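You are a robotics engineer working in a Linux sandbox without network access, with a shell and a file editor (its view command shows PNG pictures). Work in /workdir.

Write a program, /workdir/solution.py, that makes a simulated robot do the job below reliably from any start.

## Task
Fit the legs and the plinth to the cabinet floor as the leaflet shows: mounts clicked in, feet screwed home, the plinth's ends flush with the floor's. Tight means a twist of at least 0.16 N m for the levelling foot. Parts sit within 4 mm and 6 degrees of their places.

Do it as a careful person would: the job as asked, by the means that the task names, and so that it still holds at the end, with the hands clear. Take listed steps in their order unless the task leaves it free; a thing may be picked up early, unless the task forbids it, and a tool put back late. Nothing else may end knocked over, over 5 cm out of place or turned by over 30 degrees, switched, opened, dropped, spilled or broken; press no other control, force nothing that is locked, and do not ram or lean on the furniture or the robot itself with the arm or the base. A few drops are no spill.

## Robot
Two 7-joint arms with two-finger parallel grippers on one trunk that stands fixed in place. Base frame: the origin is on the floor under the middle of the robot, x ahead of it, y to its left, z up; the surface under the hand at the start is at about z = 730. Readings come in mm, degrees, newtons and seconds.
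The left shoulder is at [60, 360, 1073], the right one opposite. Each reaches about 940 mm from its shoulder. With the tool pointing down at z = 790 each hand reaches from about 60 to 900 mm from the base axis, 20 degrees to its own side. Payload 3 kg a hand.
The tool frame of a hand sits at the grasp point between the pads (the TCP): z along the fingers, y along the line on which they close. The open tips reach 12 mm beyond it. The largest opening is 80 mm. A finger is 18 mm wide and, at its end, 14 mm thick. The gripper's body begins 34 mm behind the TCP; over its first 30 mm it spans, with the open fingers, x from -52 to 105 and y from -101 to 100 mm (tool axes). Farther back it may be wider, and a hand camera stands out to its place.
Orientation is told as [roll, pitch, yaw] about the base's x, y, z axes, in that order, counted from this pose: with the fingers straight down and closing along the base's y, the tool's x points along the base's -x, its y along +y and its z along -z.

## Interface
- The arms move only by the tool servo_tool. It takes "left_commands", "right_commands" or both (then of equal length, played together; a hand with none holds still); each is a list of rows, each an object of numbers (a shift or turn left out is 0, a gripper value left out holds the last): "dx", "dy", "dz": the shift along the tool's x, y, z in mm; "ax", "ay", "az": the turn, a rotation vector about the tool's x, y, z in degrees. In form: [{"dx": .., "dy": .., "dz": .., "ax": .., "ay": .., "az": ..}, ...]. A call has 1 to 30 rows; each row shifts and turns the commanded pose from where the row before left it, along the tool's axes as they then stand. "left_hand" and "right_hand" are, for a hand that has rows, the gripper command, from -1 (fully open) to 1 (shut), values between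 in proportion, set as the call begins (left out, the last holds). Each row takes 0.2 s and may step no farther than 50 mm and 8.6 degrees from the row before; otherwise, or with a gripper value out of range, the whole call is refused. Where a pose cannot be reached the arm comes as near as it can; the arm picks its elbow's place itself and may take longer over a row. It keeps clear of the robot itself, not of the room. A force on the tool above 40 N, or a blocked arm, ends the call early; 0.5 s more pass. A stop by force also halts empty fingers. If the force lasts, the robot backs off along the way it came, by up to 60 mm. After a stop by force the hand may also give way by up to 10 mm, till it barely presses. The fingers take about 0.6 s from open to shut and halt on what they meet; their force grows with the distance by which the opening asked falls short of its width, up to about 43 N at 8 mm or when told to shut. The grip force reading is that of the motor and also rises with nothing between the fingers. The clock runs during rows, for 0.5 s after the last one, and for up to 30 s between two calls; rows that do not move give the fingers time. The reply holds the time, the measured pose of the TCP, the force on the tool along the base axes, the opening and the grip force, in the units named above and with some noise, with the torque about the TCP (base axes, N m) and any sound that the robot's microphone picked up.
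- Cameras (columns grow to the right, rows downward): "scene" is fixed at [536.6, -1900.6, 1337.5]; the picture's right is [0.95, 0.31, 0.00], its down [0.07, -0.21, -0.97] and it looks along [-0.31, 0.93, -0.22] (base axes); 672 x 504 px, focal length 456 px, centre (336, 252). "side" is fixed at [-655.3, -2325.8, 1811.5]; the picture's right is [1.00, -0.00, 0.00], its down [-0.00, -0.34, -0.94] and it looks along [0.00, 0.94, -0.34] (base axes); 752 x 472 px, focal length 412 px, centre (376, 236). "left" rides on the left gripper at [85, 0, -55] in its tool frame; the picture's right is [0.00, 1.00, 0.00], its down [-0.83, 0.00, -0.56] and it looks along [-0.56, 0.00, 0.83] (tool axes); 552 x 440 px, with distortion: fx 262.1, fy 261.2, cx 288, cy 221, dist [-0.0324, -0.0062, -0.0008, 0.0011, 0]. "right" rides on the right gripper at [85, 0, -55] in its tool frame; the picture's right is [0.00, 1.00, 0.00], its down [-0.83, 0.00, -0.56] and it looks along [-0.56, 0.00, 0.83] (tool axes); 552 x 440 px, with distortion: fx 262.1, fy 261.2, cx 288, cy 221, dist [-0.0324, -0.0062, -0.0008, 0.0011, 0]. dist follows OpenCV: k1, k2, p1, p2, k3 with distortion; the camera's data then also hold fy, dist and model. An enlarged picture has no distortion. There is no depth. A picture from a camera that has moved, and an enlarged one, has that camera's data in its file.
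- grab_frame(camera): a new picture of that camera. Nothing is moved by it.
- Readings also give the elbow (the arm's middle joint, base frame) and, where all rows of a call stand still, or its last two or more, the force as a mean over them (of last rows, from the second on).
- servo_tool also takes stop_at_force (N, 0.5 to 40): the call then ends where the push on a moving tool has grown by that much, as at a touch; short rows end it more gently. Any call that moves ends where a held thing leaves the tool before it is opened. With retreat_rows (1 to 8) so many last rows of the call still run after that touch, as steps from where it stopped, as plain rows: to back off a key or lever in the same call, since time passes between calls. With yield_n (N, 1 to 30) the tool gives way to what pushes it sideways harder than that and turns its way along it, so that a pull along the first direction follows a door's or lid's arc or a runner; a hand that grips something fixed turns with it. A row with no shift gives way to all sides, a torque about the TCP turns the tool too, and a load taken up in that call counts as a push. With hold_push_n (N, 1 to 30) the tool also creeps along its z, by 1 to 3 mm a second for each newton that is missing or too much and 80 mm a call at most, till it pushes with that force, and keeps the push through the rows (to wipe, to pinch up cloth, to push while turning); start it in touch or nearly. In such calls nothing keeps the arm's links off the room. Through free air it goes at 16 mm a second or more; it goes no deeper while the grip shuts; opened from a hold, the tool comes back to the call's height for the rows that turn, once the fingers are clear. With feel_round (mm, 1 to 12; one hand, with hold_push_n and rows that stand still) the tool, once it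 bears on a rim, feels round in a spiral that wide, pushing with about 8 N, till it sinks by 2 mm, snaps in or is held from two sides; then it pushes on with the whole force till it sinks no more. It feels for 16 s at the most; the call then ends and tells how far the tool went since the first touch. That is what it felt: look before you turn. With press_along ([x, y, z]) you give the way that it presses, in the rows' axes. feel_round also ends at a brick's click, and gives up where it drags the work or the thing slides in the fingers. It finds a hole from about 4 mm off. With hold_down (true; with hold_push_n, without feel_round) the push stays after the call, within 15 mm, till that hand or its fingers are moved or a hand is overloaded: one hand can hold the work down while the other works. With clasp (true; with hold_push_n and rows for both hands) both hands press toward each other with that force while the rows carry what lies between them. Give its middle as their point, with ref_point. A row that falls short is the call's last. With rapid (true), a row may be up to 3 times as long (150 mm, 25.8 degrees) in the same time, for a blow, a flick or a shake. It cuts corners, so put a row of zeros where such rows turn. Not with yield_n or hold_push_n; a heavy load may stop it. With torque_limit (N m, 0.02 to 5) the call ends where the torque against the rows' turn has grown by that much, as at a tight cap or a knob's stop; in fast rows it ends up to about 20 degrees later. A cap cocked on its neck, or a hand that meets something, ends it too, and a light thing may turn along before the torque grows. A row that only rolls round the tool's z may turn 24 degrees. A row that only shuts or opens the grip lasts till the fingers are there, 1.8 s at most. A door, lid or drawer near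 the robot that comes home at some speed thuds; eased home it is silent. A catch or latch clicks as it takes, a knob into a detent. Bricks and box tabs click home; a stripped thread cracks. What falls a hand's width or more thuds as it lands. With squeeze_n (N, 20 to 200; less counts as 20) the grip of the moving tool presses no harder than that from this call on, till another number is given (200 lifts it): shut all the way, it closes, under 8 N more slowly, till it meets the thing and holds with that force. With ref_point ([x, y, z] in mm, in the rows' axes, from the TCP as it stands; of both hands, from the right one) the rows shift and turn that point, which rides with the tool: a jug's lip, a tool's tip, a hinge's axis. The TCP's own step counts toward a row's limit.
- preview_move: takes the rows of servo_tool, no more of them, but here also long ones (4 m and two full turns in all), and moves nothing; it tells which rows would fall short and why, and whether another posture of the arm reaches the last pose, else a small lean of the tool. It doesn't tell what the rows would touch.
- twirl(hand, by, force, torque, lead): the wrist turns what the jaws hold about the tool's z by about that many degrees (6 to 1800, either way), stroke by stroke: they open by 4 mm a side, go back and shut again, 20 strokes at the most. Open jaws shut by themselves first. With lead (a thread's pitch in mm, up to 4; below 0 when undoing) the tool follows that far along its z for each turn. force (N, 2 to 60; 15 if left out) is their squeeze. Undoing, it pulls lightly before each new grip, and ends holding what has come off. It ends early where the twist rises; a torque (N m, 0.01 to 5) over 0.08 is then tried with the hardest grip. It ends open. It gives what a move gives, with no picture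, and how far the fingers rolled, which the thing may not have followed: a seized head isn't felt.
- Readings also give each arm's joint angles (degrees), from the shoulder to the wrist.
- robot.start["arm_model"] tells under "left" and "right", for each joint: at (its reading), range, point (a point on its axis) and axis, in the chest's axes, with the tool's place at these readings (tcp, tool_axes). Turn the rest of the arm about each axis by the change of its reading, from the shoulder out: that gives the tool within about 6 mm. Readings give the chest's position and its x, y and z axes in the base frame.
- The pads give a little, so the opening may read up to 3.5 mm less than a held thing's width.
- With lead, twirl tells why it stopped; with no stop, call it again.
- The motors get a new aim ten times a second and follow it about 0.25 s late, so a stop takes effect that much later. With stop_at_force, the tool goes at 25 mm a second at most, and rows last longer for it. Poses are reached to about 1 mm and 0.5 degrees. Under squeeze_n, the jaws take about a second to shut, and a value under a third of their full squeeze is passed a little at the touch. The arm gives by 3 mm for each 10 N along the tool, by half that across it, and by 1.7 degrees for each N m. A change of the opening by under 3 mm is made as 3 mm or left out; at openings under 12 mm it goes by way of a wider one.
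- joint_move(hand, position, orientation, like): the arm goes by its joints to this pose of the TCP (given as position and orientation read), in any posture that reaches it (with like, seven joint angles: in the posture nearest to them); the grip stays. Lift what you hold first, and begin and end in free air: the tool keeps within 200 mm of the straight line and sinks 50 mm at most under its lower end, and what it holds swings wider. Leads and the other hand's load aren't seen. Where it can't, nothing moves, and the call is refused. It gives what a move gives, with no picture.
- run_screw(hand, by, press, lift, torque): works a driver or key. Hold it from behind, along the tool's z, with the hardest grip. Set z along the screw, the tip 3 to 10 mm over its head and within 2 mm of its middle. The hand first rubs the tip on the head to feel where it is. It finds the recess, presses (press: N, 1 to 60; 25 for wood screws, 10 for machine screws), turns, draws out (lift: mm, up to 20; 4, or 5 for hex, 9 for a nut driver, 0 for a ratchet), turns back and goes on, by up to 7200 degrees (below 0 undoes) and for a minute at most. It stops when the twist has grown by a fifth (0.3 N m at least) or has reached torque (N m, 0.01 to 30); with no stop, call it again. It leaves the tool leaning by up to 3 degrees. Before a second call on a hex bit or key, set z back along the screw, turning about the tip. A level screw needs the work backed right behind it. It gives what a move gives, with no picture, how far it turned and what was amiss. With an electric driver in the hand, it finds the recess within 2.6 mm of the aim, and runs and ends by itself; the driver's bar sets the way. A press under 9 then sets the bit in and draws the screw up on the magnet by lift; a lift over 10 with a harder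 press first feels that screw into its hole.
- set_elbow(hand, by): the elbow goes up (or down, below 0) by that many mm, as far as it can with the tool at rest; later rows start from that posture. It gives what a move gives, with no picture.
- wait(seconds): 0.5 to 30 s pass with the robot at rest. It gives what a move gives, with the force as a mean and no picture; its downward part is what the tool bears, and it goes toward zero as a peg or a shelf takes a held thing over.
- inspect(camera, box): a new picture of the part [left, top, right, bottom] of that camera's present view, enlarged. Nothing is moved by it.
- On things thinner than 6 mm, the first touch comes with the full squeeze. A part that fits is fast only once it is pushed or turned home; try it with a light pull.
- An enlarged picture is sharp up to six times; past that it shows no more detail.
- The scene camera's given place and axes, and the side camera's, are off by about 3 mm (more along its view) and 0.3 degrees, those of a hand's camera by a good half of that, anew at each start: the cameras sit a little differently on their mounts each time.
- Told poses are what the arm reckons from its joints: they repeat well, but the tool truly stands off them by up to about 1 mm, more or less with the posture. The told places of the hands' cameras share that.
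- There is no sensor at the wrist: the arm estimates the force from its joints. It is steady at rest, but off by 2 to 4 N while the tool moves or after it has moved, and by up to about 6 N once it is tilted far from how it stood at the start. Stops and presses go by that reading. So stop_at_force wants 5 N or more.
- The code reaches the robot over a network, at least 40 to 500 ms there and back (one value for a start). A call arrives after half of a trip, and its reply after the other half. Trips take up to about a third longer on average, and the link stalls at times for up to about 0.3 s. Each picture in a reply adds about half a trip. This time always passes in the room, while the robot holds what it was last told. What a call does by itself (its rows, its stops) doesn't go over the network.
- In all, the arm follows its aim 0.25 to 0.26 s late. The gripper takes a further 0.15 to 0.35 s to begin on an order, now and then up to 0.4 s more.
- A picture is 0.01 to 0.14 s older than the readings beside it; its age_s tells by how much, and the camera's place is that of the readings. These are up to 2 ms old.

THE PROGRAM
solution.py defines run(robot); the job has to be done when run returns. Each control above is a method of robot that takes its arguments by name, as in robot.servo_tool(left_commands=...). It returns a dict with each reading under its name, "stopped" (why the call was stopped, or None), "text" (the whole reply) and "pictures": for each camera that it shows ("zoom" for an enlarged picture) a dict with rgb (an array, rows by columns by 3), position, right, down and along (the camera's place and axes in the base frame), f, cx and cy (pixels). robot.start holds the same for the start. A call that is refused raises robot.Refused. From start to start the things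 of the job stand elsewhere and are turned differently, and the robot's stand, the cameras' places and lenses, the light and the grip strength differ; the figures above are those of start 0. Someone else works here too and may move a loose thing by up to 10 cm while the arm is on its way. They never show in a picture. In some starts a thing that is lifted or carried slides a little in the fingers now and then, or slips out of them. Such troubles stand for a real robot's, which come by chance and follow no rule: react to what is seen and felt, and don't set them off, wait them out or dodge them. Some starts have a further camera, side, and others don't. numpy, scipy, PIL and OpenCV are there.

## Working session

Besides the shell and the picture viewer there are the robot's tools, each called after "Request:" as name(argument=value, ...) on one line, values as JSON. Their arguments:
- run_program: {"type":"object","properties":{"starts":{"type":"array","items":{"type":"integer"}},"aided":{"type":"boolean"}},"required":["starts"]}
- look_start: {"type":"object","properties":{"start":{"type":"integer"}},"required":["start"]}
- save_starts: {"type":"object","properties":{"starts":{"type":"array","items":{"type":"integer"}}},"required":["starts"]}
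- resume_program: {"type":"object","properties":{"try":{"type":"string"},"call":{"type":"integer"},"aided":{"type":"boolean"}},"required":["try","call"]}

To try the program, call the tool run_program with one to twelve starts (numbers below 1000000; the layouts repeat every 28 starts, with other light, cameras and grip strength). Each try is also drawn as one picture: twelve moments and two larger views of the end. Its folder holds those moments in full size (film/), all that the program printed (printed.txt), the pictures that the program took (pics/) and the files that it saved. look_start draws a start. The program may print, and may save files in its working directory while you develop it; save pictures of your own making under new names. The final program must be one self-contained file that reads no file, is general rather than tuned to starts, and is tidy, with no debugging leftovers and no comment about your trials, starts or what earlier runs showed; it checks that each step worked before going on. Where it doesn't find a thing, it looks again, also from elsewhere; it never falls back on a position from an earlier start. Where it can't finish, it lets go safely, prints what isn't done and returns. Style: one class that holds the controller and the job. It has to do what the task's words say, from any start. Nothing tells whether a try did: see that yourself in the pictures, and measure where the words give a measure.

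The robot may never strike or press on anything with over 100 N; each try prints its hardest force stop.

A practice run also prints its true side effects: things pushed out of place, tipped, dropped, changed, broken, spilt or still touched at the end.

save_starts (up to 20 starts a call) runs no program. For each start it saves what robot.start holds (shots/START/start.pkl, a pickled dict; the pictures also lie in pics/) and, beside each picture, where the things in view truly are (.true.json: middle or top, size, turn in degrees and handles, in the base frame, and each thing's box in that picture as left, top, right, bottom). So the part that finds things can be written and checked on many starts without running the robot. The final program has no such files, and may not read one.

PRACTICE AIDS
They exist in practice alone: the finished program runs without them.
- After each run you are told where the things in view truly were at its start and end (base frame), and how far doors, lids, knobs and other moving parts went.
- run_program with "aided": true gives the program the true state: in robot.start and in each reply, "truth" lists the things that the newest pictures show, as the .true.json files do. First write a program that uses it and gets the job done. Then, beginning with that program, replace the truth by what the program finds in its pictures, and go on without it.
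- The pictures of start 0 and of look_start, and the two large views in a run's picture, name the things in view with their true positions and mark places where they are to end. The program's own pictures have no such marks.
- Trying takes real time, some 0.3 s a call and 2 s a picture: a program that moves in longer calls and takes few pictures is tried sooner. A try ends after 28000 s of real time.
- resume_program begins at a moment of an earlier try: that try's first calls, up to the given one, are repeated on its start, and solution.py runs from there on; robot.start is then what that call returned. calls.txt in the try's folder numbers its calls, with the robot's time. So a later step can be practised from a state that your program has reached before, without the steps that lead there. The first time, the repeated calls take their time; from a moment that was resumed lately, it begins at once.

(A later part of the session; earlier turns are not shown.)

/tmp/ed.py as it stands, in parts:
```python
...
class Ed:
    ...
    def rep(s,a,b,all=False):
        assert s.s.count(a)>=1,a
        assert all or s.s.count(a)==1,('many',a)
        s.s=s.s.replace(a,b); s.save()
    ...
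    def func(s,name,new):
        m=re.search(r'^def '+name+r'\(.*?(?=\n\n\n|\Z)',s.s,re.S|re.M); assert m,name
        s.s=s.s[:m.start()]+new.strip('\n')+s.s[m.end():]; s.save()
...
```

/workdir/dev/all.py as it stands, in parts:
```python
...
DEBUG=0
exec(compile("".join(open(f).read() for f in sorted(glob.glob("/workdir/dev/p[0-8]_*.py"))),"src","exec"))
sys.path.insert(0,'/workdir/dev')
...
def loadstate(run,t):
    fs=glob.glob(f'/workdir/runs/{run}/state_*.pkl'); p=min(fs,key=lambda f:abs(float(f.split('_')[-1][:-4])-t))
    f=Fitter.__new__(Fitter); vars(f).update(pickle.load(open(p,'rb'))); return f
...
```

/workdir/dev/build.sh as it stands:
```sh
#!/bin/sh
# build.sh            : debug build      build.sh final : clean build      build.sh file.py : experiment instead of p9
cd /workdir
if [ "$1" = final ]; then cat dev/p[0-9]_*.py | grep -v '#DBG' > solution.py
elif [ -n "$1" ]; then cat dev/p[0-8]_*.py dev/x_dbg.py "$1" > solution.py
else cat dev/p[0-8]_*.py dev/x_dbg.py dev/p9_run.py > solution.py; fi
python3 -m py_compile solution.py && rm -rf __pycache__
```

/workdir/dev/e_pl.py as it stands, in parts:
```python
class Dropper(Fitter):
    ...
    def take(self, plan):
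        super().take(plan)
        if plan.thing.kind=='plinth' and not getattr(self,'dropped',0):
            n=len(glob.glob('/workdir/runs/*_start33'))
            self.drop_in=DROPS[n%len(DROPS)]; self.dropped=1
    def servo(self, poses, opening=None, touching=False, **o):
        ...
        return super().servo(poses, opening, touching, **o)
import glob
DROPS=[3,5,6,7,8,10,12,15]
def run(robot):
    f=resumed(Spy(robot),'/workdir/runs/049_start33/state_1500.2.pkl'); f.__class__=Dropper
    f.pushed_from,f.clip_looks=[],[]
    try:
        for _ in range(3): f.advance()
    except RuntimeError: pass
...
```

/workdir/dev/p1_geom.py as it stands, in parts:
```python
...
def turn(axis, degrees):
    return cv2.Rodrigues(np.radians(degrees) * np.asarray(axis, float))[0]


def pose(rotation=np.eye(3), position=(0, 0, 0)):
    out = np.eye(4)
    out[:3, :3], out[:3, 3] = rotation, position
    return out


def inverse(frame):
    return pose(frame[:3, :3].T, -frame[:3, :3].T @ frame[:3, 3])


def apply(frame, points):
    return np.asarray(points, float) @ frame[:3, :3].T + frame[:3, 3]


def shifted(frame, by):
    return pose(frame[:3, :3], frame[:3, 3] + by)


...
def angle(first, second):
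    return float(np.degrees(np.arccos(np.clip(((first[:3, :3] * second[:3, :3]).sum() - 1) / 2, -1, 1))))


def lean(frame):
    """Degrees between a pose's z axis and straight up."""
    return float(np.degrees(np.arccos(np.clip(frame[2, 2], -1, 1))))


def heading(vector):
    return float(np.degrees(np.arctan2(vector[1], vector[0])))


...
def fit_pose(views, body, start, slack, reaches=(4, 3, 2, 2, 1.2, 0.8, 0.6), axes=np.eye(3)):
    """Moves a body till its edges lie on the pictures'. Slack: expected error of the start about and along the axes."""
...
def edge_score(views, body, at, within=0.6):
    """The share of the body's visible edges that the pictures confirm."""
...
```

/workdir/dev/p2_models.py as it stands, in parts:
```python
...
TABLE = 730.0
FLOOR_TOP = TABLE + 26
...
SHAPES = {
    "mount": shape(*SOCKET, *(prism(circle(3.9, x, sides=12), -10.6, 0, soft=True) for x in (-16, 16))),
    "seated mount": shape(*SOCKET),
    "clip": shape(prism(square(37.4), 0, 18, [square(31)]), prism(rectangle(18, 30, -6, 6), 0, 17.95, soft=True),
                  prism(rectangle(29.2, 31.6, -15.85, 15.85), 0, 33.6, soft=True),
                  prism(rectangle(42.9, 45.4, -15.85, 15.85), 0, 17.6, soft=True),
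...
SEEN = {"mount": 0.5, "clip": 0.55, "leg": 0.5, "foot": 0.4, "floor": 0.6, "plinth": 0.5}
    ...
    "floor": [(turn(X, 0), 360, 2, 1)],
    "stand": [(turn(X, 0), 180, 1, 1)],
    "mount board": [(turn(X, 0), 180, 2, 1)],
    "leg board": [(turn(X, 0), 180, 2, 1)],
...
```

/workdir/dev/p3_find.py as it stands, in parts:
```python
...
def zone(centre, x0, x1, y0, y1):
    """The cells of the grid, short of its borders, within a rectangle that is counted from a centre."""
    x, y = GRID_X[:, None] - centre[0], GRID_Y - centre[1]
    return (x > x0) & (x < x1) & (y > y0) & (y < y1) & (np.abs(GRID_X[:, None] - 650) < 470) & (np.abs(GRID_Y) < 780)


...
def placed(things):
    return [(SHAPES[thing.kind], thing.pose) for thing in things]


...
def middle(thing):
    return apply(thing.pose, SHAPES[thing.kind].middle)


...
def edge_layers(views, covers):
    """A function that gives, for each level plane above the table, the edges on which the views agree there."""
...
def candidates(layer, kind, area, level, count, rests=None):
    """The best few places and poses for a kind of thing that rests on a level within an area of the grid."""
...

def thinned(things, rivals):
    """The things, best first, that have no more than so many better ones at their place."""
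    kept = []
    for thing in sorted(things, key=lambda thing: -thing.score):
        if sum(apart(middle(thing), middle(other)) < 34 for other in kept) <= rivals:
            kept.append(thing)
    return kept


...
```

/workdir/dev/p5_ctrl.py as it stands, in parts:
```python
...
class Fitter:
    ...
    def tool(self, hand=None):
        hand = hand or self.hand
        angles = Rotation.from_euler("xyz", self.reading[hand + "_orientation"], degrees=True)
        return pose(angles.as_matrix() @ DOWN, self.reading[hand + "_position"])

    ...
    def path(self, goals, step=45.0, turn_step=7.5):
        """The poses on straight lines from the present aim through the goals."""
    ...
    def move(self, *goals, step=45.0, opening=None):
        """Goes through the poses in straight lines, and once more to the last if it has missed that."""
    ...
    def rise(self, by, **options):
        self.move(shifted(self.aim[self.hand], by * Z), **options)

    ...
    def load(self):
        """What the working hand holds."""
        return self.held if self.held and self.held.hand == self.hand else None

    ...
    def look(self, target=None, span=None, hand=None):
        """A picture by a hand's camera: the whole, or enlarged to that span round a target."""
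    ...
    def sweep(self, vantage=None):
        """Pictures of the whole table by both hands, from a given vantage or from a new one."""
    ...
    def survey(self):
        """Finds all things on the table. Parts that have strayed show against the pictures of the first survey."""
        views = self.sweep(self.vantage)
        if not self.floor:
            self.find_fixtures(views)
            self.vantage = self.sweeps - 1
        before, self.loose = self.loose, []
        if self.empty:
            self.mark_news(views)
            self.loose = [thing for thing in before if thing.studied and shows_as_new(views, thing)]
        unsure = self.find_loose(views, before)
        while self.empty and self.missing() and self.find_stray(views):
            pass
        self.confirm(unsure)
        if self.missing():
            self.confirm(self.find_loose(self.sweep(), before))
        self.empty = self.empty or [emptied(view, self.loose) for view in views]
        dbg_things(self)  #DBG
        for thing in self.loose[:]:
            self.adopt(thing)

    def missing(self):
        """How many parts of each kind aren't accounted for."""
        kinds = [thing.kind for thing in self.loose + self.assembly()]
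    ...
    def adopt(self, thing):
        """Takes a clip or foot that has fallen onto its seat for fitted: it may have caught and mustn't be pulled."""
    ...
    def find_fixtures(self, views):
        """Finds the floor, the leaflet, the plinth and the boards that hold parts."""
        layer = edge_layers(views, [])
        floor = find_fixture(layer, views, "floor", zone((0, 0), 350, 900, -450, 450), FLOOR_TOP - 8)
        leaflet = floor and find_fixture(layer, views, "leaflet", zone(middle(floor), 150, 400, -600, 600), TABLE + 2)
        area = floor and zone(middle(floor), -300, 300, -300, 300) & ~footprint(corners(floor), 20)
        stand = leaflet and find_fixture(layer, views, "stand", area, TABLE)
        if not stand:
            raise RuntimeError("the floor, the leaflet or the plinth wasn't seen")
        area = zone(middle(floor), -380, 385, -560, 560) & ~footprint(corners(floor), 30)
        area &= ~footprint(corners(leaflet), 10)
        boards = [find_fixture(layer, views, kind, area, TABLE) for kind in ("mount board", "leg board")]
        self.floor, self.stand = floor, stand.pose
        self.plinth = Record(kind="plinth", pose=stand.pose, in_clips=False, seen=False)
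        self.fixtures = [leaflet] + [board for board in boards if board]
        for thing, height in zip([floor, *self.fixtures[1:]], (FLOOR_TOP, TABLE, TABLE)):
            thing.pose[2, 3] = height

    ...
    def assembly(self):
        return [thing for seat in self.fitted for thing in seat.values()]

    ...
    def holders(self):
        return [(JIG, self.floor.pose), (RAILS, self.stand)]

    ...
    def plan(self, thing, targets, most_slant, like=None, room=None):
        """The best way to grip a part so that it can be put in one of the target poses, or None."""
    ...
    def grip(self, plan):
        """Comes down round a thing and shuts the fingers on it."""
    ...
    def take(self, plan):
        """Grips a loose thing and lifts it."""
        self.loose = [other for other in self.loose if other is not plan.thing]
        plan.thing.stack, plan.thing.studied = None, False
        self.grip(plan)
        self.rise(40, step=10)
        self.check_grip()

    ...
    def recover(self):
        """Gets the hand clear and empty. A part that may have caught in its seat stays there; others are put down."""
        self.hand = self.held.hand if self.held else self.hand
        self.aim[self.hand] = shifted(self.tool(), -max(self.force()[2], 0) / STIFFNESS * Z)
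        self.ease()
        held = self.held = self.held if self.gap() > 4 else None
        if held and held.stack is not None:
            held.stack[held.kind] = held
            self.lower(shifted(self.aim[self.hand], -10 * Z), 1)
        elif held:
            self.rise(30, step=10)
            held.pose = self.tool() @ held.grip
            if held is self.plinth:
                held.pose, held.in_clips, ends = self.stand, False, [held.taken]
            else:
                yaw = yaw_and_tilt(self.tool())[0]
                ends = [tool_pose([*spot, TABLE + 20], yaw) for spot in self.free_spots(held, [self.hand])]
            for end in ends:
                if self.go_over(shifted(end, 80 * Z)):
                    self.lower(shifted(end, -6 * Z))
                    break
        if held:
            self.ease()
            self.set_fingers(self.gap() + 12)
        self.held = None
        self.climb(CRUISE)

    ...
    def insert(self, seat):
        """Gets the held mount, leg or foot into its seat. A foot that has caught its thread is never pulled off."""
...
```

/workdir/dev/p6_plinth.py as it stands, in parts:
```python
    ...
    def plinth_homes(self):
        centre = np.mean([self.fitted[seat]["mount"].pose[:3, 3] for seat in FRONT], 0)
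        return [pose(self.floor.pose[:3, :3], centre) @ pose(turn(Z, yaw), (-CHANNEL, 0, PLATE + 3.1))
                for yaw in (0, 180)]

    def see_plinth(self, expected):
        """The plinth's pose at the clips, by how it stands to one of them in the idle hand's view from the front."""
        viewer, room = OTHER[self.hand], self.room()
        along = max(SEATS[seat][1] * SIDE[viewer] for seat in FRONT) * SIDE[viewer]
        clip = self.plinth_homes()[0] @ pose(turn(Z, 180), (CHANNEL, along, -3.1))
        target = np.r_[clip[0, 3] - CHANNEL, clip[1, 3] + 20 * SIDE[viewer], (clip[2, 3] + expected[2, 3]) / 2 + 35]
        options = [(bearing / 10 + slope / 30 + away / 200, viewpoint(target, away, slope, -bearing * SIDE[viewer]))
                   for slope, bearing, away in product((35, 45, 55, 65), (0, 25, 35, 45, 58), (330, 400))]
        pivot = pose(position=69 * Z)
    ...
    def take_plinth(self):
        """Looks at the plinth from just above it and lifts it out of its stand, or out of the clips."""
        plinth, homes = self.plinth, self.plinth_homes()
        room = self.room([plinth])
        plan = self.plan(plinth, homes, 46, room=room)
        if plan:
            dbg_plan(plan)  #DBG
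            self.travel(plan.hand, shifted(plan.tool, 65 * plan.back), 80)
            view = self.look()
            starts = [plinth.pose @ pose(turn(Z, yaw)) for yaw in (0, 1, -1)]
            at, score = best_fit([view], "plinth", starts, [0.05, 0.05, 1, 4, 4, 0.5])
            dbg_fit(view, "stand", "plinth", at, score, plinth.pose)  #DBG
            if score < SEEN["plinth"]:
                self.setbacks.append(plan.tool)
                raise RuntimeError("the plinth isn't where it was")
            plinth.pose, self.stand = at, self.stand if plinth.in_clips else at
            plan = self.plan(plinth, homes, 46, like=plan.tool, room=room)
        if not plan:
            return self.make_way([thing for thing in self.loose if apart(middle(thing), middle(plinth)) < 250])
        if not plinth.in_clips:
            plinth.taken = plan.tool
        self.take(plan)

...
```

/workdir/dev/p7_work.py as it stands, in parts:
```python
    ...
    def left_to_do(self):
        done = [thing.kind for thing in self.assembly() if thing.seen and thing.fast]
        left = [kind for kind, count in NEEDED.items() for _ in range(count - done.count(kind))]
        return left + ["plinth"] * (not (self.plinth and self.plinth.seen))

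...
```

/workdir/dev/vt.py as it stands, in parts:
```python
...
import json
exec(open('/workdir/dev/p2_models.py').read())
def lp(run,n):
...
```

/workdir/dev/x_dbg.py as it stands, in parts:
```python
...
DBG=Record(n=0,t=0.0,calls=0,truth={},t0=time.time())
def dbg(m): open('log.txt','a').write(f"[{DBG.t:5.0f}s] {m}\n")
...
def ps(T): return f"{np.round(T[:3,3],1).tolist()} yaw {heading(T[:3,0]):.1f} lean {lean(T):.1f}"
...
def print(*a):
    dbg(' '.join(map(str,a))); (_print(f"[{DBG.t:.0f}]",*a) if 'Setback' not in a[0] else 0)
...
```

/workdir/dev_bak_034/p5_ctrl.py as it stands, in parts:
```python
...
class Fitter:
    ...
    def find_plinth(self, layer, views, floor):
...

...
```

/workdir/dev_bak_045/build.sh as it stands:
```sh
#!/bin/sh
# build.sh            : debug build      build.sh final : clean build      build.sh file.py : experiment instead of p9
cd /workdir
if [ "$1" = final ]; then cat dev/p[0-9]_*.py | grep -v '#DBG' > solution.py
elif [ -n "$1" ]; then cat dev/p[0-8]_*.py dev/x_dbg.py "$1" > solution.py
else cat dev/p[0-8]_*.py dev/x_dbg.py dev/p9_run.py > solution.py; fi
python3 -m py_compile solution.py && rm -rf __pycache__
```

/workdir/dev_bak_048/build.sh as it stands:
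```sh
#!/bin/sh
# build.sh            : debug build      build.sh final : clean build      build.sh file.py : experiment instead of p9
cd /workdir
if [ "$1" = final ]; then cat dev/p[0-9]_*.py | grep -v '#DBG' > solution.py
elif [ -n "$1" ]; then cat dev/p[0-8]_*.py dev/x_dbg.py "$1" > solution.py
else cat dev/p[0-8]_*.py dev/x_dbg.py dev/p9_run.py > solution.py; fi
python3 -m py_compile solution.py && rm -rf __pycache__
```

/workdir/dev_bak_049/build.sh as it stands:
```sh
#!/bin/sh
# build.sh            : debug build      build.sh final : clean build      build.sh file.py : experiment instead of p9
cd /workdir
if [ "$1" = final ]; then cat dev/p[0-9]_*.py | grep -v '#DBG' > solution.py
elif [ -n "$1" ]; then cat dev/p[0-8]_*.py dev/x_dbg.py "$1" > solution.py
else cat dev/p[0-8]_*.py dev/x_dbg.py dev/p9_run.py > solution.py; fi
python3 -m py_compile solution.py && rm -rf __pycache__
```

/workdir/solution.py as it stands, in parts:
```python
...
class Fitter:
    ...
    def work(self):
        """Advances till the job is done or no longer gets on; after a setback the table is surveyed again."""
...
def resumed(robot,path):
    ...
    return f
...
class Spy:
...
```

```bash
cd /workdir && python3 - <<'EOF'
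import sys; sys.path.insert(0,'/workdir/dev')
from ed import Ed
e=Ed('p2_models.py')
e.rep('''    "stand": [(turn(X, 0), 180, 1, 1)],
''','''    "plinth": [(turn(Z, -30) @ turn(Y, degrees), 60, 1, 1) for degrees in range(-30, 31, 10)],
    "stand": [(turn(X, 0), 180, 1, 1)],
''')
e=Ed('p3_find.py')
e.rep('''def thinned(things, rivals):''','''def find_plinth(views, covers, area, known):
    """The pose and score of the plinth where it stands or leans: near one of the known poses, or else within an area."""
    layer, body = edge_layers(views, covers), SHAPES["plinth"]
    starts = known + [thing.pose for level in (TABLE, FLOOR_TOP)
                      for thing in candidates(layer, "plinth", area, level, 8)]
    fits = [fit_pose(views, body, start @ pose(position=along * Y), [2, 6, 2, 4, 10, 4], (8, 6, 5, 4, 3, 3))
            for start in starts for along in range(-40, 41, 16)]
    return max(((at, edge_score(views, body, at)) for at in fits), key=lambda fit: fit[1])


def thinned(things, rivals):''')
EOF
cat dev/ed.py
cat > /tmp/pl6.py <<'EOF'
import sys,re,ast; sys.path.insert(0,'/workdir/dev')
exec(open('/workdir/dev/all.py').read())
for n in sys.argv[1:]:
    r=f'0{n}_start33'
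    views=pickle.load(open(f'/workdir/runs/{r}/views.pkl','rb')); f=loadstate(r,9999)
    tr=ast.literal_eval(open(f'/workdir/runs/{r}/printed.txt').read().splitlines()[-1][7:])[0]
    t=time.time()
    for v in views: v.blockers+=placed(f.assembly())+f.holders()
    at,score=find_plinth(views,placed(f.assembly()),zone(middle(f.floor),-300,300,-120,120),[f.stand,f.plinth_homes()[0]])
    print(r,tr['centre'],tr['yaw']+90,tr['tilt'],'->',round(score,2),np.round(apply(at,SHAPES['plinth'].middle)),round(heading(at[:3,1])-90),round(lean(at)),f'{time.time()-t:.0f}s',flush=True)
EOF
(python3 /tmp/pl6.py 51 52 53 54 > /tmp/a.txt 2>&1 & python3 /tmp/pl6.py 55 56 57 58 > /tmp/b.txt 2>&1; wait); cat /tmp/a.txt /tmp/b.txt
```

```text
import re
class Ed:
    def __init__(s,p): s.p='/workdir/dev/'+p; s.s=open(s.p).read()
    def rep(s,a,b,all=False):
        assert s.s.count(a)>=1,a
        assert all or s.s.count(a)==1,('many',a)
        s.s=s.s.replace(a,b); s.save()
    def method(s,name,new):
        m=re.search(r'    def '+name+r'\(.*?(?=\n    def |\n    # -----|\Z)',s.s,re.S); assert m,name
        s.s=s.s[:m.start()]+(new.strip('\n')+'\n' if new else '')+s.s[m.end()+(0 if new else 1):]; s.save()
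    def func(s,name,new):
        m=re.search(r'^def '+name+r'\(.*?(?=\n\n\n|\Z)',s.s,re.S|re.M); assert m,name
        s.s=s.s[:m.start()]+new.strip('\n')+s.s[m.end():]; s.save()
    def save(s): open(s.p,'w').write(s.s)
051_start33 [572.0, 319.0, 794.0] -16.0 31 -> 0.3 [556. 323. 798.] -15 1 28s
052_start33 [582.0, 252.0, 798.0] 1.0 0 -> 0.27 [715. 300. 779.] 2 1 29s
053_start33 [385.0, 249.0, 735.0] 1.0 90 -> 0.38 [335. 238. 781.] 0 2 27s
054_start33 [508.0, 250.0, 804.0] 0.0 1 -> 0.55 [508. 253. 805.] 0 1 29s
055_start33 [508.0, 247.0, 804.0] 0.0 0 -> 0.64 [508. 247. 805.] 0 1 29s
056_start33 [716.0, 283.0, 778.0] 4.0 0 -> 0.45 [717. 283. 779.] 3 2 28s
057_start33 [757.0, 275.0, 753.0] 16.0 103 -> 0.26 [795. 342. 798.] 17 10 28s
058_start33 [588.0, 260.0, 858.0] 2.0 90 -> 0.37 [719. 300. 767.] 2 30 29s
```

```bash
cd /workdir && python3 - <<'EOF'
import sys; sys.path.insert(0,'/workdir/dev')
from ed import Ed
e=Ed('p3_find.py')
e.rep('''def find_plinth(views, covers, area, known):
    """The pose and score of the plinth where it stands or leans: near one of the known poses, or else within an area."""
    layer, body = edge_layers(views, covers), SHAPES["plinth"]
    starts = known + [thing.pose for level in (TABLE, FLOOR_TOP)
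                      for thing in candidates(layer, "plinth", area, level, 8)]
    fits = [fit_pose(views, body, start @ pose(position=along * Y), [2, 6, 2, 4, 10, 4], (8, 6, 5, 4, 3, 3))
            for start in starts for along in range(-40, 41, 16)]
''','''def find_plinth(layer, views, area, known):
    """The pose and score of the plinth where it stands or leans: near a known pose, or else within an area."""
    body = SHAPES["plinth"]
    starts = known + [thing.pose for level in (TABLE, FLOOR_TOP)
                      for thing in candidates(layer, "plinth", area, level, 8)]
    fits = [fit_pose(views, body, start @ pose(position=along * Y), [2, 6, 2, 4, 10, 4], (8, 6, 5, 4, 3, 3))
            for start in starts for along in range(-36, 37, 12)]
''')
EOF
sed -i 's/^    for v in views: v.blockers/    layer=edge_layers(views,placed(f.assembly()))\n&/; s/find_plinth(views,placed(f.assembly()),/find_plinth(layer,views,/' /tmp/pl6.py
(python3 /tmp/pl6.py 51 52 53 54 > /tmp/a.txt 2>&1 & python3 /tmp/pl6.py 55 56 57 58 > /tmp/b.txt 2>&1; wait); cat /tmp/a.txt /tmp/b.txt
```

```text
051_start33 [572.0, 319.0, 794.0] -16.0 31 -> 0.57 [571. 319. 794.] -15 31 32s
052_start33 [582.0, 252.0, 798.0] 1.0 0 -> 0.6 [581. 252. 799.] 1 1 31s
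053_start33 [385.0, 249.0, 735.0] 1.0 90 -> 0.4 [455. 255. 768.] 1 31 30s
054_start33 [508.0, 250.0, 804.0] 0.0 1 -> 0.64 [508. 250. 805.] 0 1 32s
055_start33 [508.0, 247.0, 804.0] 0.0 0 -> 0.64 [508. 247. 805.] 0 1 31s
056_start33 [716.0, 283.0, 778.0] 4.0 0 -> 0.57 [713. 283. 772.] 4 0 31s
057_start33 [757.0, 275.0, 753.0] 16.0 103 -> 0.39 [651. 299. 798.] 0 33 31s
058_start33 [588.0, 260.0, 858.0] 2.0 90 -> 0.43 [623. 252. 767.] 2 34 31s
```

```bash
cd /workdir && python3 - <<'EOF'
import sys; sys.path.insert(0,'/workdir/dev')
from ed import Ed
e=Ed('p3_find.py')
e.func('find_plinth','''
def find_plinth(layer, views, area, known):
    """The pose and score of the plinth where it stands or leans: most likely near a known pose, else within an area."""
    body, fits = SHAPES["plinth"], []
    starts = [(at, 1.2) for at in known]
    starts += [(thing.pose, 1) for level in (TABLE, FLOOR_TOP) for thing in candidates(layer, "plinth", area, level, 8)]
    for (start, weight), along in product(starts, range(-36, 37, 12)):
        at = fit_pose(views, body, start @ pose(position=along * Y), [2, 6, 2, 4, 10, 4], (8, 6, 5, 4, 3, 3))
        fits.append((at, weight * edge_score(views, body, at)))
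    return max(fits, key=lambda fit: fit[1])
''')
e=Ed('p6_plinth.py')
e.rep('''    def see_plinth(self, expected):''','''    def look_for_plinth(self):
        """Finds the plinth afresh, if it stands or leans anywhere; it may have slipped out of the fingers."""
        plinth, home, views = self.plinth, self.plinth_homes()[0], self.sweep()
        layer = edge_layers(views, placed(self.assembly()))
        for view in views:
            view.blockers += placed(self.assembly()) + self.holders()
        at, score = find_plinth(layer, views, zone(middle(self.floor), -300, 300, -120, 120), [self.stand, home])
        dbg(f"plinth found {score:.2f} {ps(at)}")  #DBG
        if score > SEEN["plinth"]:
            across, along, high = apply(inverse(home), at[:3, 3])
            plinth.in_clips = abs(across) < 4 and high < 8 and angle(at, home) < 5
            plinth.pose = home @ pose(position=along * Y) if plinth.in_clips else at

    def see_plinth(self, expected):''')
e.rep('''        """Looks at the plinth from just above it and lifts it out of its stand, or out of the clips."""''','''        """Looks at the plinth from just above it and lifts it."""''')
e.rep('''            view = self.look()
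            starts = [plinth.pose''','''            view = self.look()
            view.blockers += placed(self.assembly())
            starts = [plinth.pose''')
e.rep('''            plinth.pose, self.stand = at, self.stand if plinth.in_clips else at
''','''            plinth.pose, self.stand = at, self.stand if plinth.moves else at
''')
e.rep('''        if not plinth.in_clips:
            plinth.taken = plan.tool
        self.take(plan)''','''        plinth.moves, plinth.in_clips = plinth.moves + 1, False
        self.take(plan)''')
e=Ed('p5_ctrl.py')
e.rep('''Record(kind="plinth", pose=stand.pose, in_clips=False, seen=False)''','''Record(kind="plinth", pose=stand.pose, moves=0, in_clips=False, seen=False)''')
e.rep('''                held.pose, held.in_clips, ends = self.stand, False, [held.taken]
''','''                held.pose = self.stand
                ends = [self.stand @ pose(turn(Z, yaw)) @ inverse(held.grip) for yaw in (0, 180)]
                ends.sort(key=lambda end: angle(end, self.tool()))
''')
e.rep('''        self.grip(plan)
        self.rise(40, step=10)
''','''        self.grip(plan)
        self.move(shifted(self.aim[self.hand], 40 * (plan.back if plan.thing is self.plinth else Z)), step=10)
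''')
e.rep('''        for thing in self.loose[:]:
            self.adopt(thing)
''','''        for thing in self.loose[:]:
            self.adopt(thing)
        if self.left_to_do() == ["plinth"]:
            self.look_for_plinth()
''')
EOF
(python3 /tmp/pl6.py 51 52 53 54 > /tmp/a.txt 2>&1 & python3 /tmp/pl6.py 55 56 57 58 > /tmp/b.txt 2>&1; wait); cat /tmp/a.txt /tmp/b.txt; for n in 51 52 53 54 55 56 57 58; do grep DROP runs/0${n}_start33/printed.txt; done; ls -d runs/*_start33 | wc -l
```

```text
051_start33 [572.0, 319.0, 794.0] -16.0 31 -> 0.57 [571. 319. 794.] -15 31 31s
052_start33 [582.0, 252.0, 798.0] 1.0 0 -> 0.6 [581. 252. 799.] 1 1 30s
053_start33 [385.0, 249.0, 735.0] 1.0 90 -> 0.4 [455. 255. 768.] 1 31 30s
054_start33 [508.0, 250.0, 804.0] 0.0 1 -> 0.76 [508. 250. 805.] 0 1 30s
055_start33 [508.0, 247.0, 804.0] 0.0 0 -> 0.77 [508. 247. 805.] 0 1 34s
056_start33 [716.0, 283.0, 778.0] 4.0 0 -> 0.57 [713. 283. 772.] 4 0 30s
057_start33 [757.0, 275.0, 753.0] 16.0 103 -> 0.39 [651. 299. 798.] 0 33 31s
058_start33 [588.0, 260.0, 858.0] 2.0 90 -> 0.43 [623. 252. 767.] 2 34 30s
[1532] DROP 7 at [640. 264. 950.]
[1534] DROP 8 at [613. 268. 950.]
[1533] DROP 10 at [561. 255. 950.]
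[1536] DROP 0 at [508. 249. 950.]
[1535] DROP 3 at [508. 249. 914.]
[1535] DROP 3 at [718. 273. 924.]
[1532] DROP 5 at [692. 270. 950.]
[1533] DROP 6 at [666. 267. 950.]
10
```

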